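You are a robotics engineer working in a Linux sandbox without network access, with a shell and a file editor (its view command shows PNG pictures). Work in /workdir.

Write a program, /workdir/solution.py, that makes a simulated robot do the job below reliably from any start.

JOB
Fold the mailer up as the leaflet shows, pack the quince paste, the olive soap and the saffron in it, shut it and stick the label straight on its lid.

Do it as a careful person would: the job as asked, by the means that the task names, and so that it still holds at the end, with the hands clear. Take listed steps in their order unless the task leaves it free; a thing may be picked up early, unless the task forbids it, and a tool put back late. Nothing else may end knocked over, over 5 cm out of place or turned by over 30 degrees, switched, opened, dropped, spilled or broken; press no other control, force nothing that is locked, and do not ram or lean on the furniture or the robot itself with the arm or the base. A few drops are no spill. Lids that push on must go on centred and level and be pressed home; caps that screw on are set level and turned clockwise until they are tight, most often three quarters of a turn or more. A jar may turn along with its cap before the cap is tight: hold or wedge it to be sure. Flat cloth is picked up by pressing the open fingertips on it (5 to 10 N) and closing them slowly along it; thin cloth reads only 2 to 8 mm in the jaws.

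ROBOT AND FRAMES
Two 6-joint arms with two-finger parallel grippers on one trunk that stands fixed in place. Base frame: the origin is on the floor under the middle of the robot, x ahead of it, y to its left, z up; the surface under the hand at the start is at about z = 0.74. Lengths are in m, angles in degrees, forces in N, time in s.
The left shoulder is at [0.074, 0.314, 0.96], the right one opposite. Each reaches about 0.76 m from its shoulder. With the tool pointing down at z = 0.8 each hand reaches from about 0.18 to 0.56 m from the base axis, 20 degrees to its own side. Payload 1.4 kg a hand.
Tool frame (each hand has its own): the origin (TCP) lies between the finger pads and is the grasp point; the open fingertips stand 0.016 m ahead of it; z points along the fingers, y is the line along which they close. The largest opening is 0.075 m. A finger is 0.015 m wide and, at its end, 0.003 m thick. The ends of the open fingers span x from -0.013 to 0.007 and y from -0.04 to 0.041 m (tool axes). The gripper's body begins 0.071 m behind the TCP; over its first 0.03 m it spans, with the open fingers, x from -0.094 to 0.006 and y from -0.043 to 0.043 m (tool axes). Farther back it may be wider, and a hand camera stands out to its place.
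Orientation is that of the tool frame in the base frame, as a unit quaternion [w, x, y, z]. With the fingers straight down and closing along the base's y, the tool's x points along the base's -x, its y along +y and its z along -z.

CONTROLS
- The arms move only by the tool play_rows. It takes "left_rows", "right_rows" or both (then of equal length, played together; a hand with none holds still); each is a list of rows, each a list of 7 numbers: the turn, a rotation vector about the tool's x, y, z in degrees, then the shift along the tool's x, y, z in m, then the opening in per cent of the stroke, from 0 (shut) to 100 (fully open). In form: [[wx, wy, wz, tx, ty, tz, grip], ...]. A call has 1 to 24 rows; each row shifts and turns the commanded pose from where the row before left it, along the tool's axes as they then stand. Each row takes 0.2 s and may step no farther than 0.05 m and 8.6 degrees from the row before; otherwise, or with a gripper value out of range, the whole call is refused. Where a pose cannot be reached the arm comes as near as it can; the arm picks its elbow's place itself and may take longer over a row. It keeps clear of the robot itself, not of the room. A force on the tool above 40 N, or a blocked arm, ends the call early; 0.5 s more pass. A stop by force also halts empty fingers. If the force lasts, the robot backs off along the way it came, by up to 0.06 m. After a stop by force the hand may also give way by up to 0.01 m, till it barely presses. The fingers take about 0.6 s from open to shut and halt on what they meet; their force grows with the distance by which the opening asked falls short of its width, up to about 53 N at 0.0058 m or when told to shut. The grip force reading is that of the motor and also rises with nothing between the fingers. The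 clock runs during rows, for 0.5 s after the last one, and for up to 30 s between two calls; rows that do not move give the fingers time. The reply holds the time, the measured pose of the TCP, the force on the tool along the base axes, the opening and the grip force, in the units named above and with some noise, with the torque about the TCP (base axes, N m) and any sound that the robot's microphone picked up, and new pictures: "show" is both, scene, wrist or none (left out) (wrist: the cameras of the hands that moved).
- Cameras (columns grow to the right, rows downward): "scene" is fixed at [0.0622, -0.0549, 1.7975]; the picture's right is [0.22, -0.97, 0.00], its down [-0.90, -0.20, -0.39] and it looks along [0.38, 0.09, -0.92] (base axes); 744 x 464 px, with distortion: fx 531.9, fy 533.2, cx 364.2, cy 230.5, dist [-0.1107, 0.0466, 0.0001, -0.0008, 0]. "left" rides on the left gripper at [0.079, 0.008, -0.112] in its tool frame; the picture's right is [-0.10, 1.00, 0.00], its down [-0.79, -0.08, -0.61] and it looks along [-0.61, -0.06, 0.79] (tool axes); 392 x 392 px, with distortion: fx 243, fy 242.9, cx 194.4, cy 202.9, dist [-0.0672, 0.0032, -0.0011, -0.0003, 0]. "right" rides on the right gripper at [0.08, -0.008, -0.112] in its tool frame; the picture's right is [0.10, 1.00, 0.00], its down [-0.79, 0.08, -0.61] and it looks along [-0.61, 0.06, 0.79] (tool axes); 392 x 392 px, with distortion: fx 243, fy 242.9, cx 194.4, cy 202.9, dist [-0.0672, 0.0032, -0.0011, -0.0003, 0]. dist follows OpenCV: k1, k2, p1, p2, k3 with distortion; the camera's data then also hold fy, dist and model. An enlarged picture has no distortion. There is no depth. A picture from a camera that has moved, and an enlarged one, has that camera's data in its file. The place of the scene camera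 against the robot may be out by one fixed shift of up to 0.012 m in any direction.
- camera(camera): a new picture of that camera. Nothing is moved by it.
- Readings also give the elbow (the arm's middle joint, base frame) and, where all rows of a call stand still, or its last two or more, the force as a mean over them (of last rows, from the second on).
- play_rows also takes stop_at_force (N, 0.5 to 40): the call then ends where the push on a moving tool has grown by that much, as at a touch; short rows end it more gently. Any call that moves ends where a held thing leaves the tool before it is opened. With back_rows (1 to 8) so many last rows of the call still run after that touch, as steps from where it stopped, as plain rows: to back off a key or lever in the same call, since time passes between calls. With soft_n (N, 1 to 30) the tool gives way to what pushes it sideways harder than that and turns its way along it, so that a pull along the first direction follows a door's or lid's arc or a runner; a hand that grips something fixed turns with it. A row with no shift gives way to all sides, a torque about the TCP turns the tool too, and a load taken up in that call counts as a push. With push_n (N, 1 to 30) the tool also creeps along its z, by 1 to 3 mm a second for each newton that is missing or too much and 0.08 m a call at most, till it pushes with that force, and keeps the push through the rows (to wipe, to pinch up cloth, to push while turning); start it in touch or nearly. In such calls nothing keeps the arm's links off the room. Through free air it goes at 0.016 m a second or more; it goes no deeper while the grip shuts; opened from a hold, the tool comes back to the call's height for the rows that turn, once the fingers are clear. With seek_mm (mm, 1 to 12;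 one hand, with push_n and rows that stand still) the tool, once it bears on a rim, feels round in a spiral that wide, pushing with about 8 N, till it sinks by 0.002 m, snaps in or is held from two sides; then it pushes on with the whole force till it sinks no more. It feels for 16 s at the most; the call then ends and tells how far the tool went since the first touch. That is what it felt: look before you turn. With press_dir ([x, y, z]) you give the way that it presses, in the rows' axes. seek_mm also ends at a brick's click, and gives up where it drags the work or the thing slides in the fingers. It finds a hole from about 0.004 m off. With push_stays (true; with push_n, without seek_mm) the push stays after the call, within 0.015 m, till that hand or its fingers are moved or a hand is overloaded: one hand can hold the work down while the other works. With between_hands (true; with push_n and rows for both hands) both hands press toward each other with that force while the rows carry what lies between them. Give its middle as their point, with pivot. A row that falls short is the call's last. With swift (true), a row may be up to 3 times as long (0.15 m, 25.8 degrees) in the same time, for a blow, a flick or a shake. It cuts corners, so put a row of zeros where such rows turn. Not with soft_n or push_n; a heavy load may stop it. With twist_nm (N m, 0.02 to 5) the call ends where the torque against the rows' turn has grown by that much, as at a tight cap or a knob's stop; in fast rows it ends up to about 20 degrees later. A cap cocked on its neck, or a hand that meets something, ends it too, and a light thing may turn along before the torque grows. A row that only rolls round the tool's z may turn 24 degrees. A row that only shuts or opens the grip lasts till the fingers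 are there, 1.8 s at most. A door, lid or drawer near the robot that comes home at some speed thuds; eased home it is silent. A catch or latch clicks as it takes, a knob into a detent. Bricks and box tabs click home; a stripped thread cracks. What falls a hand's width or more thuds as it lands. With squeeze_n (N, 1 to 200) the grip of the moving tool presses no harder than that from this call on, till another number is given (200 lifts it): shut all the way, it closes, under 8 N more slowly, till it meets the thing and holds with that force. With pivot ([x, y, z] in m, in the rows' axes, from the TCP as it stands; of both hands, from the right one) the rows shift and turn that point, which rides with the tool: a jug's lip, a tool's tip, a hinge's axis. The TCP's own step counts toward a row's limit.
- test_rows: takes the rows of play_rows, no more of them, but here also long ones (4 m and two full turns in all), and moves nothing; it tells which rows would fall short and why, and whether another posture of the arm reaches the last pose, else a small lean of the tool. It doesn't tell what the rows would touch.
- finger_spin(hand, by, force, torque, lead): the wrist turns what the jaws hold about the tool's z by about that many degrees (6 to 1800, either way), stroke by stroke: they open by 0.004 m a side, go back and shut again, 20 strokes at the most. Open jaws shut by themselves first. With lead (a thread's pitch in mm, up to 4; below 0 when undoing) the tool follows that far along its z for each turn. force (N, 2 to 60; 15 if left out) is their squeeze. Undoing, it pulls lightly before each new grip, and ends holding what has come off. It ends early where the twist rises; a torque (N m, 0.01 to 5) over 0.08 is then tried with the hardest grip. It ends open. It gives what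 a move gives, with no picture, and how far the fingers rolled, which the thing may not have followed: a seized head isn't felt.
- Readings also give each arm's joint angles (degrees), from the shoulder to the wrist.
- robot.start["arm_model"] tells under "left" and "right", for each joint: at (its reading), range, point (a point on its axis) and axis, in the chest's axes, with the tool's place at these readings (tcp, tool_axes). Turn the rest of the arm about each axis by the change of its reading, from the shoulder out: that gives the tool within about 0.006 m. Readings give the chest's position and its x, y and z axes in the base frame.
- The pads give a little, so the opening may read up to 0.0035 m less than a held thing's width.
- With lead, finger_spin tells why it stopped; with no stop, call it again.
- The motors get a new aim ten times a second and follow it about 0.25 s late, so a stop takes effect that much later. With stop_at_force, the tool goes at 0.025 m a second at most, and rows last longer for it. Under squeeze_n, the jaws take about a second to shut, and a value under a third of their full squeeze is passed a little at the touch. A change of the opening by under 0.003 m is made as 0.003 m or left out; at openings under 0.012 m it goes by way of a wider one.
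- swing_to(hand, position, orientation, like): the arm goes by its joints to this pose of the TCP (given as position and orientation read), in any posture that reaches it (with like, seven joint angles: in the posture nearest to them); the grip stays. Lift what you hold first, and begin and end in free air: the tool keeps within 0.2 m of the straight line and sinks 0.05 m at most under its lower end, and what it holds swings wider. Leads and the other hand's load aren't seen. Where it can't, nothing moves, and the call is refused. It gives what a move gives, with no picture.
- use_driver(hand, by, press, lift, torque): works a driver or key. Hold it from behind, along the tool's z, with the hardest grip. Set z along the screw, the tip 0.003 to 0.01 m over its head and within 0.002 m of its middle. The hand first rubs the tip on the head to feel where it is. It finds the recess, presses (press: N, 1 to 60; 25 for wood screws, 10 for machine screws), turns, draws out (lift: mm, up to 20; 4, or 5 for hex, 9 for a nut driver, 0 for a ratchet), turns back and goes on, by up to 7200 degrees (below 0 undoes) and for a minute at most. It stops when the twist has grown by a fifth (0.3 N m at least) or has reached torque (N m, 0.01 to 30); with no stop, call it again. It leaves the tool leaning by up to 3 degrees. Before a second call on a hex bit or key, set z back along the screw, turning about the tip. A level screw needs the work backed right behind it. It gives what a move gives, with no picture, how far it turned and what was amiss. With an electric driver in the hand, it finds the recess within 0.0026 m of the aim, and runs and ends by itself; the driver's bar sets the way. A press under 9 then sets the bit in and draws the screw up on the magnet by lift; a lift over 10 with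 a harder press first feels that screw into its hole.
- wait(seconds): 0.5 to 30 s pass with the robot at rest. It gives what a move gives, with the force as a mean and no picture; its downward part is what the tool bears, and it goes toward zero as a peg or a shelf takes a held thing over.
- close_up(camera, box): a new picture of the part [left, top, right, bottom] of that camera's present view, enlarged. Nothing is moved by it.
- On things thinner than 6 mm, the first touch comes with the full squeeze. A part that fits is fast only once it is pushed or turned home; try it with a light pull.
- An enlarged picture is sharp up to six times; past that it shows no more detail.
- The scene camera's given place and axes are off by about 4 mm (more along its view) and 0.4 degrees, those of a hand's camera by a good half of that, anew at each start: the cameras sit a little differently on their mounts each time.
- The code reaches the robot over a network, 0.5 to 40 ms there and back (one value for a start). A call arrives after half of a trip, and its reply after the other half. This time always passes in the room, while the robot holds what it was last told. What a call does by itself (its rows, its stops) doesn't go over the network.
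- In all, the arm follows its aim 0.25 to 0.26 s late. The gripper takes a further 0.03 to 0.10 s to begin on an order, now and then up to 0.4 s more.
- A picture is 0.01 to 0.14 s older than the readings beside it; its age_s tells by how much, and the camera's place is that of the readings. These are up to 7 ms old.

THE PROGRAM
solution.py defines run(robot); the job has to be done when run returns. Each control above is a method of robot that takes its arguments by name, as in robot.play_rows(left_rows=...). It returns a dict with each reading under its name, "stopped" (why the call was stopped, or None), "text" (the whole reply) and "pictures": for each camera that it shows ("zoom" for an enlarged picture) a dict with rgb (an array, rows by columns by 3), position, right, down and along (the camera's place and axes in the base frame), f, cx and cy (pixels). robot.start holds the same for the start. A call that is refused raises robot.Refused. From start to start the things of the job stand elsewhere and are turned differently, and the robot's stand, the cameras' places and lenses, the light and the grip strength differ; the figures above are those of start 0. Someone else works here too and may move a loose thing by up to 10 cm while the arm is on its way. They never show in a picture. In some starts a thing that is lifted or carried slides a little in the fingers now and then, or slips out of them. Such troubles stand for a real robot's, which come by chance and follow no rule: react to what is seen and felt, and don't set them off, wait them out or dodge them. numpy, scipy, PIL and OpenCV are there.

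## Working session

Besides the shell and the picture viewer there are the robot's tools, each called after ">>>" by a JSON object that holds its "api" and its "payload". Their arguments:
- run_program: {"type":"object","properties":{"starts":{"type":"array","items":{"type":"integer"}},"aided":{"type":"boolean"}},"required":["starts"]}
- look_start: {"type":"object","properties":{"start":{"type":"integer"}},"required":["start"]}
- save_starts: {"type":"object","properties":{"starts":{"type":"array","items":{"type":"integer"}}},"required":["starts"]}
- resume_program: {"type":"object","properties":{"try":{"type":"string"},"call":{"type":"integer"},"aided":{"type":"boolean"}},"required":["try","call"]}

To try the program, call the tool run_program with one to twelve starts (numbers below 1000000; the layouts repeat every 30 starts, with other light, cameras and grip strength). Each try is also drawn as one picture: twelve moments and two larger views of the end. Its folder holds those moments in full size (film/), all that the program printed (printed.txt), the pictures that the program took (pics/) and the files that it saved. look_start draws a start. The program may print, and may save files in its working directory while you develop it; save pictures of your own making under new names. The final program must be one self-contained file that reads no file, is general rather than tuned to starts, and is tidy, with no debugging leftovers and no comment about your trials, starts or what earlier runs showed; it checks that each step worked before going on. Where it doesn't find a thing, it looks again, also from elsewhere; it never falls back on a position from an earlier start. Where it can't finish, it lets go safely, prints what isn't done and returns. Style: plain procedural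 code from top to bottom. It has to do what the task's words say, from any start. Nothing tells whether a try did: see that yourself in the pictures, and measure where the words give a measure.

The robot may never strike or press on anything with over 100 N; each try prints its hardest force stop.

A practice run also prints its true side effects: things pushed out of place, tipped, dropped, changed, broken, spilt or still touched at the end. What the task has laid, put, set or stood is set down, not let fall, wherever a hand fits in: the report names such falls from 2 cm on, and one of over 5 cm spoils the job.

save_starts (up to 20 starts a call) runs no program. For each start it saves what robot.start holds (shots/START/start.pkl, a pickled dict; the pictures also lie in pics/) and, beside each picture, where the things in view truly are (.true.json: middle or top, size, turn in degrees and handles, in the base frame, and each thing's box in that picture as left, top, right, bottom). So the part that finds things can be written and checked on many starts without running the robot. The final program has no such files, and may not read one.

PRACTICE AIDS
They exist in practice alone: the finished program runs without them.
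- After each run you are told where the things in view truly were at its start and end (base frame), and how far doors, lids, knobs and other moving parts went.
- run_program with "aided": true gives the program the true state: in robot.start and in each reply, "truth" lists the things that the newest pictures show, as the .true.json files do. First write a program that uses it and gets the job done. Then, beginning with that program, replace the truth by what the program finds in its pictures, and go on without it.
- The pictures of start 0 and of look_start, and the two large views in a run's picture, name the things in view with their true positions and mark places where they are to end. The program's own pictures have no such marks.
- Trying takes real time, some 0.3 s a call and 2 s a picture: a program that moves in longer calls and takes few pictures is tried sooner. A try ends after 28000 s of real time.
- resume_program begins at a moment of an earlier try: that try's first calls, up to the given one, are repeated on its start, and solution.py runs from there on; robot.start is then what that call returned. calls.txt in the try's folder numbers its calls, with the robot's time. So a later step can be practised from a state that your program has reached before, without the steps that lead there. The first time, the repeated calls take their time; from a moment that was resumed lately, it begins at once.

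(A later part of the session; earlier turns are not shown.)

>>> {"api": "run_program", "payload": {"starts": [230,64,15,96,233,234,236,237,238,239,289,319], "aided": true}}

```text
start 230: the program ran to its end; ended at 1555 s after 1404 calls; force stops 0; side effects: none; picture: runs/115_start230/film.png
truly, at the start (base frame, m): mailer middle [0.425, 0.083, 0.741], turned -74.0 degrees; quince paste middle [0.514, 0.508, 0.749], turned 19.0 degrees; mailer inside top [0.429, 0.085, 0.743], turned -74.0 degrees; olive soap middle [0.65, 0.37, 0.749], turned 179.0 degrees; saffron middle [0.448, -0.226, 0.748], turned 137.0 degrees; label middle [0.552, -0.162, 0.815], turned -125.0 degrees; mailer left inner wall middle [0.37, 0.273, 0.741], turned to 0.0 degrees (shut 90.0, open 0.0); mailer left wall top middle [0.38, 0.239, 0.741], turned to 0.0 degrees (shut 90.0, open 0.0); mailer left outer wall middle [0.39, 0.204, 0.741], turned to -0.0 degrees (shut 90.0, open 0.0); mailer left front ear middle [0.312, 0.169, 0.741], turned to -0.0 degrees (shut 90.0, open 0.0); mailer left back ear middle [0.475, 0.216, 0.741], turned to 0.0 degrees (shut 90.0, open 0.0); mailer right front ear middle [0.375, -0.05, 0.741], turned to -0.0 degrees (shut 90.0, open 0.0); mailer front wall middle [0.342, 0.059, 0.741], turned to -0.0 degrees (shut 90.0, open 0.0); mailer left lid wing middle [0.56, 0.233, 0.741], turned to 0.0 degrees (shut 90.0, open 0.0); mailer back wall middle [0.508, 0.108, 0.741], turned to -0.0 degrees (shut 90.0, open 0.0); mailer right outer wall middle [0.46, -0.038, 0.741], turned to -0.0 degrees (shut 90.0, open 0.0)
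truly, at the end (base frame, m): mailer middle [0.405, 0.11, 0.741], turned -87.0 degrees; label middle [0.403, 0.098, 0.806], turned -86.0 degrees; mailer left wall top middle [0.401, 0.2, 0.807], turned to 80.8 degrees (shut 90.0, open 0.0); mailer left front ear middle [0.371, 0.199, 0.773], turned to 89.5 degrees (shut 90.0, open 0.0); mailer left outer wall middle [0.401, 0.204, 0.774], turned to 89.6 degrees (shut 90.0, open 0.0); mailer left inner wall middle [0.401, 0.197, 0.776], turned to 98.5 degrees (shut 90.0, open 0.0); mailer left lid wing middle [0.403, 0.187, 0.781], turned to 102.5 degrees (shut 90.0, open 0.0)
truly, parts that move: mailer left inner wall turns from 90 (shut) to 0 (open) degrees: 0 at the start, 0 to 103.9 on the way, 98.5 at the end; mailer left wall top turns from 90 (shut) to 0 (open) degrees: 0 at the start, 0 to 99.1 on the way, 80.8 at the end; mailer left outer wall turns from 90 (shut) to 0 (open) degrees: -0 at the start, -2.1 to 90.4 on the way, 89.6 at the end; mailer left front ear turns from 90 (shut) to 0 (open) degrees: -0 at the start, -55.1 to 146.2 on the way, 89.5 at the end; mailer left back ear turns from 90 (shut) to 0 (open) degrees: 0 at the start, -73.9 to 160.2 on the way, 89.5 at the end; mailer right front ear turns from 90 (shut) to 0 (open) degrees: -0 at the start, -55.1 to 141.9 on the way, 89.5 at the end; mailer front wall turns from 90 (shut) to 0 (open) degrees: -0 at the start, -0 to 154.5 on the way, 89.3 at the end; mailer left lid wing turns from 90 (shut) to 0 (open) degrees: 0 at the start, 0 to 172 on the way, 102.5 at the end

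start 64: the program ran to its end; ended at 1450 s after 1349 calls; force stops 0; side effects: none; picture: runs/115_start64/film.png
truly, at the start (base frame, m): mailer middle [0.353, 0.155, 0.741], turned -87.0 degrees; quince paste middle [0.457, 0.592, 0.749], turned 134.0 degrees; mailer inside top [0.357, 0.155, 0.743], turned -87.0 degrees; olive soap middle [0.686, 0.49, 0.749], turned -177.0 degrees; saffron middle [0.422, -0.214, 0.748], turned -7.0 degrees; label middle [0.507, -0.228, 0.815], turned -84.0 degrees; mailer right front ear middle [0.275, 0.036, 0.741], turned to -0.0 degrees (shut 90.0, open 0.0); mailer right wall top middle [0.362, -0.007, 0.741], turned to 0.0 degrees (shut 90.0, open 0.0); mailer right inner wall middle [0.365, -0.042, 0.741], turned to 0.0 degrees (shut 90.0, open 0.0); mailer right outer wall middle [0.36, 0.029, 0.741], turned to -0.0 degrees (shut 90.0, open 0.0); mailer front wall middle [0.267, 0.15, 0.741], turned to -0.0 degrees (shut 90.0, open 0.0); mailer right back ear middle [0.445, 0.047, 0.741], turned to 0.0 degrees (shut 90.0, open 0.0); mailer left front ear middle [0.261, 0.264, 0.741], turned to -0.0 degrees (shut 90.0, open 0.0); mailer left outer wall middle [0.345, 0.281, 0.741], turned to -0.0 degrees (shut 90.0, open 0.0); mailer left wall top middle [0.343, 0.317, 0.741], turned to 0.0 degrees (shut 90.0, open 0.0); mailer left inner wall middle [0.341, 0.352, 0.741], turned to 0.0 degrees (shut 90.0, open 0.0)
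truly, at the end (base frame, m): mailer middle [0.407, 0.088, 0.741], turned -88.0 degrees; label middle [0.405, 0.067, 0.806], turned -87.0 degrees; mailer left wall top middle [0.404, 0.178, 0.807], turned to 81.2 degrees (shut 90.0, open 0.0); mailer left front ear middle [0.374, 0.177, 0.773], turned to 89.5 degrees (shut 90.0, open 0.0); mailer left outer wall middle [0.404, 0.181, 0.774], turned to 89.6 degrees (shut 90.0, open 0.0); mailer left inner wall middle [0.405, 0.174, 0.776], turned to 98.1 degrees (shut 90.0, open 0.0); mailer left lid wing middle [0.406, 0.167, 0.78], turned to 97.9 degrees (shut 90.0, open 0.0)
truly, parts that move: mailer right front ear turns from 90 (shut) to 0 (open) degrees: -0 at the start, -30.4 to 140.8 on the way, 89.5 at the end; mailer right wall top turns from 90 (shut) to 0 (open) degrees: 0 at the start, 0 to 98.9 on the way, 80.1 at the end; mailer right inner wall turns from 90 (shut) to 0 (open) degrees: 0 at the start, 0 to 111.3 on the way, 99.2 at the end; mailer right outer wall turns from 90 (shut) to 0 (open) degrees: -0 at the start, -0 to 90.4 on the way, 89.7 at the end; mailer front wall turns from 90 (shut) to 0 (open) degrees: -0 at the start, -0 to 147.8 on the way, 89.3 at the end; mailer right back ear turns from 90 (shut) to 0 (open) degrees: 0 at the start, -63.1 to 146.9 on the way, 89.5 at the end; mailer left front ear turns from 90 (shut) to 0 (open) degrees: -0 at the start, -30.4 to 143.7 on the way, 89.5 at the end; mailer left outer wall turns from 90 (shut) to 0 (open) degrees: -0 at the start, -0 to 90.4 on the way, 89.6 at the end

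start 15: the program ran to its end; ended at 1422 s after 1332 calls; force stops 0; side effects: none; picture: runs/115_start15/film.png
truly, at the start (base frame, m): mailer middle [0.408, -0.028, 0.741], turned -9.0 degrees; quince paste middle [0.325, 0.422, 0.749], turned 145.0 degrees; mailer inside top [0.409, -0.024, 0.743], turned -9.0 degrees; olive soap middle [0.264, 0.285, 0.749], turned -21.0 degrees; saffron middle [0.272, -0.2, 0.748], turned -16.0 degrees; label middle [0.398, -0.232, 0.815], turned -119.0 degrees; mailer left lid wing middle [0.331, 0.158, 0.741], turned to 0.0 degrees (shut 90.0, open 0.0); mailer tuck flap middle [0.448, 0.222, 0.741], turned to -0.0 degrees (shut 90.0, open 0.0); mailer lid middle [0.435, 0.141, 0.741], turned to -0.0 degrees (shut 90.0, open 0.0); mailer left back ear middle [0.309, 0.074, 0.741], turned to 0.0 degrees (shut 90.0, open 0.0); mailer back wall middle [0.422, 0.058, 0.741], turned to -0.0 degrees (shut 90.0, open 0.0); mailer left front ear middle [0.282, -0.094, 0.741], turned to -0.0 degrees (shut 90.0, open 0.0); mailer left outer wall middle [0.284, -0.008, 0.741], turned to -0.0 degrees (shut 90.0, open 0.0); mailer left wall top middle [0.248, -0.002, 0.741], turned to 0.0 degrees (shut 90.0, open 0.0); mailer right lid wing middle [0.54, 0.125, 0.741], turned to 0.0 degrees (shut 90.0, open 0.0); mailer left inner wall middle [0.214, 0.003, 0.741], turned to 0.0 degrees (shut 90.0, open 0.0)
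truly, at the end (base frame, m): label middle [0.404, 0.083, 0.806], turned -86.0 degrees; label feeder middle [0.434, -0.251, 0.777], turned -119.0 degrees; mailer left wall top middle [0.403, 0.192, 0.807], turned to 83.0 degrees (shut 90.0, open 0.0); mailer left outer wall middle [0.402, 0.195, 0.774], turned to 89.6 degrees (shut 90.0, open 0.0); mailer left inner wall middle [0.403, 0.188, 0.775], turned to 96.3 degrees (shut 90.0, open 0.0); mailer left lid wing middle [0.405, 0.18, 0.781], turned to 99.5 degrees (shut 90.0, open 0.0)
truly, parts that move: mailer left lid wing turns from 90 (shut) to 0 (open) degrees: 0 at the start, 0 to 172 on the way, 99.5 at the end; mailer tuck flap turns from 90 (shut) to 0 (open) degrees: -0 at the start, -0 to 115.1 on the way, 88.1 at the end; mailer lid turns from 90 (shut) to 0 (open) degrees: -0 at the start, -30.1 to 91.5 on the way, 91.5 at the end; mailer left back ear turns from 90 (shut) to 0 (open) degrees: 0 at the start, -71.6 to 172 on the way, 89.5 at the end; mailer back wall turns from 90 (shut) to 0 (open) degrees: -0 at the start, -0.1 to 159.1 on the way, 91 at the end; mailer left front ear turns from 90 (shut) to 0 (open) degrees: -0 at the start, -34.1 to 142.7 on the way, 89.5 at the end; mailer left outer wall turns from 90 (shut) to 0 (open) degrees: -0 at the start, -0 to 90.4 on the way, 89.6 at the end; mailer left wall top turns from 90 (shut) to 0 (open) degrees: 0 at the start, 0 to 99 on the way, 83 at the end

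start 96: the program ran to its end; ended at 1491 s after 1351 calls; force stops 0; side effects: none; picture: runs/115_start96/film.png
truly, at the start (base frame, m): mailer middle [0.375, 0.099, 0.741], turned -94.0 degrees; quince paste middle [0.375, 0.475, 0.749], turned 48.0 degrees; mailer inside top [0.379, 0.099, 0.743], turned -94.0 degrees; olive soap middle [0.537, 0.481, 0.749], turned 96.0 degrees; saffron middle [0.35, -0.19, 0.748], turned 175.0 degrees; label middle [0.565, -0.252, 0.815], turned -50.0 degrees; mailer left inner wall middle [0.389, 0.296, 0.741], turned to 0.0 degrees (shut 90.0, open 0.0); mailer right front ear middle [0.282, -0.008, 0.741], turned to -0.0 degrees (shut 90.0, open 0.0); mailer left wall top middle [0.386, 0.261, 0.741], turned to 0.0 degrees (shut 90.0, open 0.0); mailer right wall top middle [0.363, -0.062, 0.741], turned to 0.0 degrees (shut 90.0, open 0.0); mailer right inner wall middle [0.36, -0.098, 0.741], turned to 0.0 degrees (shut 90.0, open 0.0); mailer right outer wall middle [0.366, -0.027, 0.741], turned to -0.0 degrees (shut 90.0, open 0.0); mailer left outer wall middle [0.384, 0.225, 0.741], turned to -0.0 degrees (shut 90.0, open 0.0); mailer left front ear middle [0.298, 0.219, 0.741], turned to -0.0 degrees (shut 90.0, open 0.0); mailer left back ear middle [0.468, 0.206, 0.741], turned to 0.0 degrees (shut 90.0, open 0.0); mailer front wall middle [0.289, 0.105, 0.741], turned to 0.0 degrees (shut 90.0, open 0.0)
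truly, at the end (base frame, m): label middle [0.421, 0.07, 0.806], turned -82.0 degrees; mailer left wall top middle [0.419, 0.175, 0.807], turned to 81.4 degrees (shut 90.0, open 0.0); mailer left outer wall middle [0.419, 0.178, 0.774], turned to 89.6 degrees (shut 90.0, open 0.0); mailer left inner wall middle [0.419, 0.171, 0.776], turned to 97.9 degrees (shut 90.0, open 0.0); mailer left lid wing middle [0.421, 0.162, 0.781], turned to 99.3 degrees (shut 90.0, open 0.0)
truly, parts that move: mailer left inner wall turns from 90 (shut) to 0 (open) degrees: 0 at the start, 0 to 110.6 on the way, 97.9 at the end; mailer right front ear turns from 90 (shut) to 0 (open) degrees: -0 at the start, -28 to 143.1 on the way, 89.5 at the end; mailer left wall top turns from 90 (shut) to 0 (open) degrees: 0 at the start, 0 to 99.1 on the way, 81.4 at the end; mailer right wall top turns from 90 (shut) to 0 (open) degrees: 0 at the start, 0 to 98.9 on the way, 80.6 at the end; mailer right inner wall turns from 90 (shut) to 0 (open) degrees: 0 at the start, 0 to 99 on the way, 98.7 at the end; mailer right outer wall turns from 90 (shut) to 0 (open) degrees: -0 at the start, -0 to 90.4 on the way, 89.6 at the end; mailer left outer wall turns from 90 (shut) to 0 (open) degrees: -0 at the start, -0 to 90.4 on the way, 89.6 at the end; mailer left front ear turns from 90 (shut) to 0 (open) degrees: -0 at the start, -28 to 144.5 on the way, 89.5 at the end

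start 233: the program ran to its end; ended at 1183 s after 1143 calls; force stops 0; side effects: none; picture: runs/115_start233/film.png
truly, at the start (base frame, m): mailer middle [0.469, 0.085, 0.741], turned 78.0 degrees; quince paste middle [0.363, 0.496, 0.749], turned -158.0 degrees; mailer inside top [0.465, 0.085, 0.743], turned 78.0 degrees; olive soap middle [0.329, 0.377, 0.749], turned -135.0 degrees; saffron middle [0.3, -0.177, 0.748], turned -117.0 degrees; label middle [0.508, -0.225, 0.815], turned -81.0 degrees; mailer right lid wing middle [0.323, 0.224, 0.741], turned to 0.0 degrees (shut 90.0, open 0.0); mailer left lid wing middle [0.28, 0.016, 0.741], turned to 0.0 degrees (shut 90.0, open 0.0); mailer right back ear middle [0.41, 0.214, 0.741], turned to 0.0 degrees (shut 90.0, open 0.0); mailer left back ear middle [0.362, -0.009, 0.741], turned to 0.0 degrees (shut 90.0, open 0.0); mailer tuck flap middle [0.222, 0.137, 0.741], turned to -0.0 degrees (shut 90.0, open 0.0); mailer lid middle [0.301, 0.12, 0.741], turned to -0.0 degrees (shut 90.0, open 0.0); mailer left wall top middle [0.436, -0.074, 0.741], turned to 0.0 degrees (shut 90.0, open 0.0); mailer left inner wall middle [0.428, -0.108, 0.741], turned to 0.0 degrees (shut 90.0, open 0.0); mailer back wall middle [0.384, 0.103, 0.741], turned to -0.0 degrees (shut 90.0, open 0.0); mailer left outer wall middle [0.443, -0.039, 0.741], turned to -0.0 degrees (shut 90.0, open 0.0)
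truly, at the end (base frame, m): mailer middle [0.405, 0.094, 0.741], turned -88.0 degrees; label middle [0.404, 0.075, 0.806], turned -87.0 degrees; mailer left wall top middle [0.403, 0.184, 0.807], turned to 81.8 degrees (shut 90.0, open 0.0); mailer left front ear middle [0.372, 0.183, 0.773], turned to 89.5 degrees (shut 90.0, open 0.0); mailer left outer wall middle [0.403, 0.187, 0.774], turned to 89.6 degrees (shut 90.0, open 0.0); mailer left inner wall middle [0.403, 0.18, 0.776], turned to 97.5 degrees (shut 90.0, open 0.0); mailer left lid wing middle [0.405, 0.172, 0.781], turned to 99.3 degrees (shut 90.0, open 0.0)
truly, parts that move: mailer right lid wing turns from 90 (shut) to 0 (open) degrees: 0 at the start, -1.5 to 172 on the way, 99.5 at the end; mailer left lid wing turns from 90 (shut) to 0 (open) degrees: 0 at the start, -0.3 to 172 on the way, 99.3 at the end; mailer right back ear turns from 90 (shut) to 0 (open) degrees: 0 at the start, -69.7 to 151.2 on the way, 89.5 at the end; mailer left back ear turns from 90 (shut) to 0 (open) degrees: 0 at the start, -69.7 to 155.7 on the way, 89.5 at the end; mailer tuck flap turns from 90 (shut) to 0 (open) degrees: -0 at the start, -0 to 115.1 on the way, 88.1 at the end; mailer lid turns from 90 (shut) to 0 (open) degrees: -0 at the start, -28.8 to 91.5 on the way, 91.5 at the end; mailer left wall top turns from 90 (shut) to 0 (open) degrees: 0 at the start, 0 to 99 on the way, 81.8 at the end; mailer left inner wall turns from 90 (shut) to 0 (open) degrees: 0 at the start, 0 to 107.5 on the way, 97.5 at the end

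start 234: the program ran to its end; ended at 1599 s after 1506 calls; force stops 0; side effects: none; picture: runs/115_start234/film.png
truly, at the start (base frame, m): mailer middle [0.418, 0.113, 0.741], turned -126.0 degrees; quince paste middle [0.33, 0.292, 0.749], turned -84.0 degrees; mailer inside top [0.421, 0.111, 0.743], turned -126.0 degrees; olive soap middle [0.476, 0.401, 0.749], turned 9.0 degrees; saffron middle [0.333, -0.279, 0.748], turned 58.0 degrees; label middle [0.508, -0.248, 0.815], turned -110.0 degrees; mailer right inner wall middle [0.303, -0.047, 0.741], turned to 0.0 degrees (shut 90.0, open 0.0); mailer front wall middle [0.348, 0.164, 0.741], turned to 0.0 degrees (shut 90.0, open 0.0); mailer right wall top middle [0.324, -0.018, 0.741], turned to 0.0 degrees (shut 90.0, open 0.0); mailer left front ear middle [0.415, 0.256, 0.741], turned to -0.0 degrees (shut 90.0, open 0.0); mailer right outer wall middle [0.345, 0.011, 0.741], turned to -0.0 degrees (shut 90.0, open 0.0); mailer right front ear middle [0.283, 0.071, 0.741], turned to -0.0 degrees (shut 90.0, open 0.0); mailer left outer wall middle [0.492, 0.216, 0.741], turned to -0.0 degrees (shut 90.0, open 0.0); mailer left wall top middle [0.512, 0.245, 0.741], turned to 0.0 degrees (shut 90.0, open 0.0); mailer right back ear middle [0.421, -0.029, 0.741], turned to 0.0 degrees (shut 90.0, open 0.0); mailer left inner wall middle [0.533, 0.274, 0.741], turned to 0.0 degrees (shut 90.0, open 0.0)
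truly, at the end (base frame, m): mailer middle [0.396, 0.094, 0.741], turned -88.0 degrees; label middle [0.39, 0.078, 0.806], turned -89.0 degrees; mailer left wall top middle [0.393, 0.184, 0.807], turned to 80.0 degrees (shut 90.0, open 0.0); mailer left front ear middle [0.363, 0.183, 0.773], turned to 89.5 degrees (shut 90.0, open 0.0); mailer left outer wall middle [0.393, 0.188, 0.774], turned to 89.7 degrees (shut 90.0, open 0.0); mailer left inner wall middle [0.393, 0.181, 0.776], turned to 99.3 degrees (shut 90.0, open 0.0); mailer left lid wing middle [0.395, 0.172, 0.781], turned to 99.4 degrees (shut 90.0, open 0.0)
truly, parts that move: mailer right inner wall turns from 90 (shut) to 0 (open) degrees: 0 at the start, 0 to 110.6 on the way, 99.5 at the end; mailer front wall turns from 90 (shut) to 0 (open) degrees: 0 at the start, 0 to 158.5 on the way, 89.2 at the end; mailer right wall top turns from 90 (shut) to 0 (open) degrees: 0 at the start, 0 to 85 on the way, 79.7 at the end; mailer left front ear turns from 90 (shut) to 0 (open) degrees: -0 at the start, -69 to 145.1 on the way, 89.5 at the end; mailer right outer wall turns from 90 (shut) to 0 (open) degrees: -0 at the start, -0 to 89.9 on the way, 89.6 at the end; mailer right front ear turns from 90 (shut) to 0 (open) degrees: -0 at the start, -73.5 to 0.1 on the way, -67.9 at the end; mailer left outer wall turns from 90 (shut) to 0 (open) degrees: -0 at the start, -0 to 90.4 on the way, 89.7 at the end; mailer left wall top turns from 90 (shut) to 0 (open) degrees: 0 at the start, 0 to 98.7 on the way, 80 at the end

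start 236: the program ran to its end; ended at 1107 s after 1113 calls; force stops 0; side effects: none; picture: runs/115_start236/film.png
truly, at the start (base frame, m): mailer middle [0.463, -0.032, 0.741], turned -94.0 degrees; quince paste middle [0.429, 0.3, 0.749], turned -39.0 degrees; mailer inside top [0.467, -0.033, 0.743], turned -94.0 degrees; olive soap middle [0.677, 0.241, 0.749], turned -159.0 degrees; saffron middle [0.582, -0.213, 0.748], turned -109.0 degrees; label middle [0.571, -0.328, 0.815], turned -115.0 degrees; mailer left front ear middle [0.387, 0.088, 0.741], turned to -0.0 degrees (shut 90.0, open 0.0); mailer front wall middle [0.377, -0.026, 0.741], turned to 0.0 degrees (shut 90.0, open 0.0); mailer left outer wall middle [0.472, 0.093, 0.741], turned to -0.0 degrees (shut 90.0, open 0.0); mailer left wall top middle [0.475, 0.129, 0.741], turned to 0.0 degrees (shut 90.0, open 0.0); mailer left inner wall middle [0.478, 0.164, 0.741], turned to 0.0 degrees (shut 90.0, open 0.0); mailer left back ear middle [0.556, 0.075, 0.741], turned to 0.0 degrees (shut 90.0, open 0.0); mailer right front ear middle [0.37, -0.139, 0.741], turned to -0.0 degrees (shut 90.0, open 0.0); mailer back wall middle [0.55, -0.039, 0.741], turned to -0.0 degrees (shut 90.0, open 0.0); mailer right outer wall middle [0.454, -0.158, 0.741], turned to -0.0 degrees (shut 90.0, open 0.0); label feeder middle [0.608, -0.345, 0.777], turned -115.0 degrees
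truly, at the end (base frame, m): mailer middle [0.408, 0.094, 0.741], turned -88.0 degrees; label middle [0.407, 0.074, 0.806], turned -89.0 degrees; mailer left wall top middle [0.405, 0.184, 0.807], turned to 81.2 degrees (shut 90.0, open 0.0); mailer left front ear middle [0.374, 0.183, 0.773], turned to 89.5 degrees (shut 90.0, open 0.0); mailer left outer wall middle [0.404, 0.188, 0.774], turned to 89.6 degrees (shut 90.0, open 0.0); mailer left inner wall middle [0.405, 0.18, 0.776], turned to 98.1 degrees (shut 90.0, open 0.0); mailer left lid wing middle [0.407, 0.172, 0.781], turned to 99.3 degrees (shut 90.0, open 0.0)
truly, parts that move: mailer left front ear turns from 90 (shut) to 0 (open) degrees: -0 at the start, -37.5 to 143.6 on the way, 89.5 at the end; mailer front wall turns from 90 (shut) to 0 (open) degrees: 0 at the start, 0 to 149.6 on the way, 89.3 at the end; mailer left outer wall turns from 90 (shut) to 0 (open) degrees: -0 at the start, -0.1 to 90.4 on the way, 89.6 at the end; mailer left wall top turns from 90 (shut) to 0 (open) degrees: 0 at the start, 0 to 98.4 on the way, 81.2 at the end; mailer left inner wall turns from 90 (shut) to 0 (open) degrees: 0 at the start, 0 to 111 on the way, 98.1 at the end; mailer left back ear turns from 90 (shut) to 0 (open) degrees: 0 at the start, -73.8 to 165.3 on the way, 89.5 at the end; mailer right front ear turns from 90 (shut) to 0 (open) degrees: -0 at the start, -37.5 to 141.7 on the way, 89.5 at the end; mailer back wall turns from 90 (shut) to 0 (open) degrees: -0 at the start, -0 to 159.8 on the way, 91 at the end

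start 237: the program ran to its end; ended at 1043 s after 1015 calls; force stops 0; side effects: none; picture: runs/115_start237/film.png
truly, at the start (base frame, m): mailer middle [0.366, 0.163, 0.741], turned 3.0 degrees; quince paste middle [0.342, 0.497, 0.749], turned 130.0 degrees; mailer inside top [0.365, 0.167, 0.743], turned 3.0 degrees; olive soap middle [0.504, 0.484, 0.749], turned -92.0 degrees; saffron middle [0.259, -0.004, 0.748], turned -96.0 degrees; label middle [0.476, -0.173, 0.815], turned -111.0 degrees; mailer lid middle [0.356, 0.334, 0.741], turned to -0.0 degrees (shut 90.0, open 0.0); mailer left front ear middle [0.257, 0.072, 0.741], turned to -0.0 degrees (shut 90.0, open 0.0); mailer tuck flap middle [0.351, 0.415, 0.741], turned to -0.0 degrees (shut 90.0, open 0.0); mailer back wall middle [0.361, 0.25, 0.741], turned to -0.0 degrees (shut 90.0, open 0.0); mailer right lid wing middle [0.461, 0.34, 0.741], turned to 0.0 degrees (shut 90.0, open 0.0); mailer left lid wing middle [0.25, 0.328, 0.741], turned to 0.0 degrees (shut 90.0, open 0.0); mailer front wall middle [0.37, 0.077, 0.741], turned to 0.0 degrees (shut 90.0, open 0.0); mailer left outer wall middle [0.24, 0.156, 0.741], turned to -0.0 degrees (shut 90.0, open 0.0); mailer left wall top middle [0.204, 0.154, 0.741], turned to -0.0 degrees (shut 90.0, open 0.0); mailer right back ear middle [0.474, 0.255, 0.741], turned to 0.0 degrees (shut 90.0, open 0.0)
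truly, at the end (base frame, m): mailer middle [0.407, 0.101, 0.741], turned -87.0 degrees; label middle [0.407, 0.082, 0.806], turned -87.0 degrees; mailer left wall top middle [0.402, 0.191, 0.807], turned to 80.4 degrees (shut 90.0, open 0.0); mailer left front ear middle [0.372, 0.189, 0.773], turned to 89.5 degrees (shut 90.0, open 0.0); mailer left outer wall middle [0.402, 0.194, 0.774], turned to 89.6 degrees (shut 90.0, open 0.0); mailer left inner wall middle [0.403, 0.187, 0.776], turned to 98.9 degrees (shut 90.0, open 0.0); mailer left lid wing middle [0.405, 0.179, 0.781], turned to 99.6 degrees (shut 90.0, open 0.0)
truly, parts that move: mailer lid turns from 90 (shut) to 0 (open) degrees: -0 at the start, -29.5 to 91.5 on the way, 91.5 at the end; mailer left front ear turns from 90 (shut) to 0 (open) degrees: -0 at the start, -66.7 to 145.1 on the way, 89.5 at the end; mailer tuck flap turns from 90 (shut) to 0 (open) degrees: -0 at the start, -0 to 115.1 on the way, 88.1 at the end; mailer back wall turns from 90 (shut) to 0 (open) degrees: -0 at the start, -0 to 159.2 on the way, 91 at the end; mailer right lid wing turns from 90 (shut) to 0 (open) degrees: 0 at the start, -1.1 to 172 on the way, 99.6 at the end; mailer left lid wing turns from 90 (shut) to 0 (open) degrees: 0 at the start, -0.2 to 172 on the way, 99.6 at the end; mailer front wall turns from 90 (shut) to 0 (open) degrees: 0 at the start, 0 to 158 on the way, 89.3 at the end; mailer left outer wall turns from 90 (shut) to 0 (open) degrees: -0 at the start, -0 to 90.4 on the way, 89.6 at the end

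start 238: the program ran to its end; ended at 1092 s after 1074 calls; force stops 0; side effects: none; picture: runs/115_start238/film.png
truly, at the start (base frame, m): mailer middle [0.433, 0.012, 0.741], turned -95.0 degrees; quince paste middle [0.449, 0.293, 0.749], turned 173.0 degrees; mailer inside top [0.437, 0.012, 0.743], turned -95.0 degrees; olive soap middle [0.544, 0.355, 0.749], turned -106.0 degrees; saffron middle [0.357, -0.366, 0.748], turned -146.0 degrees; label middle [0.524, -0.251, 0.815], turned -105.0 degrees; mailer right front ear middle [0.338, -0.094, 0.741], turned to -0.0 degrees (shut 90.0, open 0.0); mailer right wall top middle [0.418, -0.149, 0.741], turned to 0.0 degrees (shut 90.0, open 0.0); mailer right outer wall middle [0.422, -0.113, 0.741], turned to -0.0 degrees (shut 90.0, open 0.0); mailer right inner wall middle [0.415, -0.184, 0.741], turned to 0.0 degrees (shut 90.0, open 0.0); mailer front wall middle [0.347, 0.02, 0.741], turned to 0.0 degrees (shut 90.0, open 0.0); mailer left front ear middle [0.358, 0.133, 0.741], turned to -0.0 degrees (shut 90.0, open 0.0); mailer right back ear middle [0.507, -0.108, 0.741], turned to 0.0 degrees (shut 90.0, open 0.0); mailer left outer wall middle [0.444, 0.138, 0.741], turned to -0.0 degrees (shut 90.0, open 0.0); mailer left wall top middle [0.447, 0.174, 0.741], turned to 0.0 degrees (shut 90.0, open 0.0); mailer left inner wall middle [0.45, 0.209, 0.741], turned to 0.0 degrees (shut 90.0, open 0.0)
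truly, at the end (base frame, m): mailer middle [0.399, 0.102, 0.741], turned -90.0 degrees; label middle [0.396, 0.083, 0.806], turned -90.0 degrees; mailer left wall top middle [0.398, 0.192, 0.807], turned to 80.4 degrees (shut 90.0, open 0.0); mailer left front ear middle [0.368, 0.192, 0.773], turned to 89.5 degrees (shut 90.0, open 0.0); mailer left outer wall middle [0.398, 0.195, 0.774], turned to 89.6 degrees (shut 90.0, open 0.0); mailer left inner wall middle [0.398, 0.188, 0.776], turned to 98.9 degrees (shut 90.0, open 0.0); mailer left lid wing middle [0.4, 0.18, 0.781], turned to 99.3 degrees (shut 90.0, open 0.0)
truly, parts that move: mailer right front ear turns from 90 (shut) to 0 (open) degrees: -0 at the start, -68.7 to 141.6 on the way, 89.5 at the end; mailer right wall top turns from 90 (shut) to 0 (open) degrees: 0 at the start, 0 to 99.2 on the way, 80.6 at the end; mailer right outer wall turns from 90 (shut) to 0 (open) degrees: -0 at the start, -0 to 90.4 on the way, 89.6 at the end; mailer right inner wall turns from 90 (shut) to 0 (open) degrees: 0 at the start, 0 to 98.9 on the way, 98.7 at the end; mailer front wall turns from 90 (shut) to 0 (open) degrees: 0 at the start, 0 to 158.5 on the way, 89.3 at the end; mailer left front ear turns from 90 (shut) to 0 (open) degrees: -0 at the start, -68.7 to 144.7 on the way, 89.5 at the end; mailer right back ear turns from 90 (shut) to 0 (open) degrees: 0 at the start, -74.5 to 145.1 on the way, 89.5 at the end; mailer left outer wall turns from 90 (shut) to 0 (open) degrees: -0 at the start, -0 to 90.4 on the way, 89.6 at the end

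start 239: the program ran to its end; ended at 1128 s after 1113 calls; force stops 0; side effects: none; picture: runs/115_start239/film.png
truly, at the start (base frame, m): mailer middle [0.313, 0.126, 0.741], turned -91.0 degrees; quince paste middle [0.497, 0.338, 0.749], turned 84.0 degrees; mailer inside top [0.317, 0.126, 0.743], turned -91.0 degrees; olive soap middle [0.363, 0.438, 0.749], turned 100.0 degrees; saffron middle [0.359, -0.165, 0.748], turned 60.0 degrees; label middle [0.568, -0.162, 0.815], turned -91.0 degrees; mailer right wall top middle [0.31, -0.036, 0.741], turned to 0.0 degrees (shut 90.0, open 0.0); mailer right inner wall middle [0.309, -0.071, 0.741], turned to 0.0 degrees (shut 90.0, open 0.0); mailer right outer wall middle [0.31, 0.0, 0.741], turned to -0.0 degrees (shut 90.0, open 0.0); mailer right front ear middle [0.226, 0.014, 0.741], turned to -0.0 degrees (shut 90.0, open 0.0); mailer right back ear middle [0.396, 0.01, 0.741], turned to 0.0 degrees (shut 90.0, open 0.0); mailer left outer wall middle [0.316, 0.252, 0.741], turned to -0.0 degrees (shut 90.0, open 0.0); mailer left wall top middle [0.316, 0.288, 0.741], turned to 0.0 degrees (shut 90.0, open 0.0); mailer left inner wall middle [0.317, 0.323, 0.741], turned to 0.0 degrees (shut 90.0, open 0.0); mailer left back ear middle [0.401, 0.238, 0.741], turned to 0.0 degrees (shut 90.0, open 0.0); mailer left front ear middle [0.23, 0.241, 0.741], turned to -0.0 degrees (shut 90.0, open 0.0)
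truly, at the end (base frame, m): mailer middle [0.422, 0.098, 0.741], turned -89.0 degrees; label middle [0.421, 0.078, 0.806], turned -89.0 degrees; mailer left wall top middle [0.42, 0.188, 0.807], turned to 80.6 degrees (shut 90.0, open 0.0); mailer left front ear middle [0.389, 0.187, 0.773], turned to 89.5 degrees (shut 90.0, open 0.0); mailer left outer wall middle [0.42, 0.191, 0.774], turned to 89.6 degrees (shut 90.0, open 0.0); mailer left inner wall middle [0.42, 0.184, 0.776], turned to 98.7 degrees (shut 90.0, open 0.0); mailer left lid wing middle [0.421, 0.176, 0.781], turned to 99.5 degrees (shut 90.0, open 0.0)
truly, parts that move: mailer right wall top turns from 90 (shut) to 0 (open) degrees: 0 at the start, 0 to 99.1 on the way, 80.7 at the end; mailer right inner wall turns from 90 (shut) to 0 (open) degrees: 0 at the start, 0 to 105.3 on the way, 98.6 at the end; mailer right outer wall turns from 90 (shut) to 0 (open) degrees: -0 at the start, -0 to 90.4 on the way, 89.6 at the end; mailer right front ear turns from 90 (shut) to 0 (open) degrees: -0 at the start, -30.6 to 147.2 on the way, 89.5 at the end; mailer right back ear turns from 90 (shut) to 0 (open) degrees: 0 at the start, -72.7 to 142.5 on the way, 89.5 at the end; mailer left outer wall turns from 90 (shut) to 0 (open) degrees: -0 at the start, -0 to 90.4 on the way, 89.6 at the end; mailer left wall top turns from 90 (shut) to 0 (open) degrees: 0 at the start, 0 to 98.8 on the way, 80.6 at the end; mailer left inner wall turns from 90 (shut) to 0 (open) degrees: 0 at the start, 0 to 105.4 on the way, 98.7 at the end

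start 289: the program ran to its end; ended at 1094 s after 1107 calls; force stops 0; side effects: none; picture: runs/115_start289/film.png
truly, at the start (base frame, m): mailer middle [0.445, 0.058, 0.741], turned -102.0 degrees; quince paste middle [0.455, 0.404, 0.749], turned -130.0 degrees; mailer inside top [0.449, 0.057, 0.743], turned -102.0 degrees; olive soap middle [0.69, 0.205, 0.749], turned -26.0 degrees; saffron middle [0.705, -0.121, 0.748], turned 51.0 degrees; label middle [0.513, -0.293, 0.815], turned -74.0 degrees; mailer left front ear middle [0.386, 0.187, 0.741], turned to -0.0 degrees (shut 90.0, open 0.0); mailer front wall middle [0.361, 0.076, 0.741], turned to 0.0 degrees (shut 90.0, open 0.0); mailer left outer wall middle [0.472, 0.181, 0.741], turned to -0.0 degrees (shut 90.0, open 0.0); mailer left wall top middle [0.479, 0.216, 0.741], turned to 0.0 degrees (shut 90.0, open 0.0); mailer left inner wall middle [0.487, 0.25, 0.741], turned to 0.0 degrees (shut 90.0, open 0.0); mailer left back ear middle [0.552, 0.151, 0.741], turned to 0.0 degrees (shut 90.0, open 0.0); mailer right front ear middle [0.338, -0.036, 0.741], turned to -0.0 degrees (shut 90.0, open 0.0); mailer back wall middle [0.53, 0.039, 0.741], turned to -0.0 degrees (shut 90.0, open 0.0); label feeder middle [0.553, -0.281, 0.777], turned -74.0 degrees; mailer right outer wall middle [0.419, -0.066, 0.741], turned to -0.0 degrees (shut 90.0, open 0.0)
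truly, at the end (base frame, m): mailer middle [0.412, 0.104, 0.741], turned -89.0 degrees; label middle [0.411, 0.086, 0.806], turned -89.0 degrees; mailer left wall top middle [0.411, 0.194, 0.807], turned to 81.5 degrees (shut 90.0, open 0.0); mailer left front ear middle [0.38, 0.193, 0.773], turned to 89.5 degrees (shut 90.0, open 0.0); mailer left outer wall middle [0.411, 0.197, 0.774], turned to 89.6 degrees (shut 90.0, open 0.0); mailer left inner wall middle [0.411, 0.19, 0.776], turned to 97.8 degrees (shut 90.0, open 0.0); mailer left lid wing middle [0.412, 0.182, 0.781], turned to 99.4 degrees (shut 90.0, open 0.0); label feeder middle [0.553, -0.281, 0.777], turned -74.0 degrees
truly, parts that move: mailer left front ear turns from 90 (shut) to 0 (open) degrees: -0 at the start, -27.9 to 143.2 on the way, 89.5 at the end; mailer front wall turns from 90 (shut) to 0 (open) degrees: 0 at the start, 0 to 147.1 on the way, 89.3 at the end; mailer left outer wall turns from 90 (shut) to 0 (open) degrees: -0 at the start, -0.2 to 90.4 on the way, 89.6 at the end; mailer left wall top turns from 90 (shut) to 0 (open) degrees: 0 at the start, 0 to 98.9 on the way, 81.5 at the end; mailer left inner wall turns from 90 (shut) to 0 (open) degrees: 0 at the start, 0 to 109.5 on the way, 97.8 at the end; mailer left back ear turns from 90 (shut) to 0 (open) degrees: 0 at the start, -70.5 to 171.3 on the way, 89.5 at the end; mailer right front ear turns from 90 (shut) to 0 (open) degrees: -0 at the start, -27.9 to 141.7 on the way, 89.5 at the end; mailer back wall turns from 90 (shut) to 0 (open) degrees: -0 at the start, -0 to 158.8 on the way, 91 at the end

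start 319: the program ran to its end; ended at 1133 s after 1107 calls; force stops 0; side effects: none; picture: runs/115_start319/film.png
truly, at the start (base frame, m): mailer middle [0.445, 0.057, 0.741], turned -102.0 degrees; quince paste middle [0.455, 0.404, 0.749], turned -130.0 degrees; mailer inside top [0.449, 0.057, 0.743], turned -102.0 degrees; olive soap middle [0.69, 0.205, 0.749], turned -26.0 degrees; saffron middle [0.705, -0.121, 0.748], turned 51.0 degrees; label middle [0.513, -0.293, 0.815], turned -74.0 degrees; mailer left front ear middle [0.386, 0.187, 0.741], turned to -0.0 degrees (shut 90.0, open 0.0); mailer front wall middle [0.361, 0.076, 0.741], turned to 0.0 degrees (shut 90.0, open 0.0); mailer left outer wall middle [0.472, 0.181, 0.741], turned to -0.0 degrees (shut 90.0, open 0.0); mailer left wall top middle [0.479, 0.216, 0.741], turned to 0.0 degrees (shut 90.0, open 0.0); mailer left inner wall middle [0.487, 0.25, 0.741], turned to 0.0 degrees (shut 90.0, open 0.0); mailer right front ear middle [0.338, -0.036, 0.741], turned to -0.0 degrees (shut 90.0, open 0.0); mailer left back ear middle [0.552, 0.151, 0.741], turned to 0.0 degrees (shut 90.0, open 0.0); label feeder middle [0.553, -0.281, 0.777], turned -74.0 degrees; mailer right outer wall middle [0.419, -0.066, 0.741], turned to -0.0 degrees (shut 90.0, open 0.0); mailer back wall middle [0.53, 0.039, 0.741], turned to -0.0 degrees (shut 90.0, open 0.0)
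truly, at the end (base frame, m): mailer middle [0.413, 0.104, 0.741], turned -90.0 degrees; label middle [0.409, 0.083, 0.806], turned -91.0 degrees; mailer left wall top middle [0.413, 0.194, 0.807], turned to 81.5 degrees (shut 90.0, open 0.0); mailer left front ear middle [0.383, 0.194, 0.773], turned to 89.5 degrees (shut 90.0, open 0.0); mailer left outer wall middle [0.413, 0.197, 0.774], turned to 89.6 degrees (shut 90.0, open 0.0); mailer left inner wall middle [0.413, 0.19, 0.776], turned to 97.8 degrees (shut 90.0, open 0.0); mailer left lid wing middle [0.415, 0.182, 0.781], turned to 99.2 degrees (shut 90.0, open 0.0); label feeder middle [0.553, -0.281, 0.777], turned -74.0 degrees
truly, parts that move: mailer left front ear turns from 90 (shut) to 0 (open) degrees: -0 at the start, -31 to 145.9 on the way, 89.5 at the end; mailer front wall turns from 90 (shut) to 0 (open) degrees: 0 at the start, 0 to 148 on the way, 89.3 at the end; mailer left outer wall turns from 90 (shut) to 0 (open) degrees: -0 at the start, -0.1 to 90.4 on the way, 89.6 at the end; mailer left wall top turns from 90 (shut) to 0 (open) degrees: 0 at the start, 0 to 98.9 on the way, 81.5 at the end; mailer left inner wall turns from 90 (shut) to 0 (open) degrees: 0 at the start, 0 to 111.7 on the way, 97.8 at the end; mailer right front ear turns from 90 (shut) to 0 (open) degrees: -0 at the start, -31 to 141.8 on the way, 89.5 at the end; mailer left back ear turns from 90 (shut) to 0 (open) degrees: 0 at the start, -71.9 to 166 on the way, 89.5 at the end; mailer right outer wall turns from 90 (shut) to 0 (open) degrees: -0 at the start, -0 to 90.4 on the way, 89.6 at the end
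```

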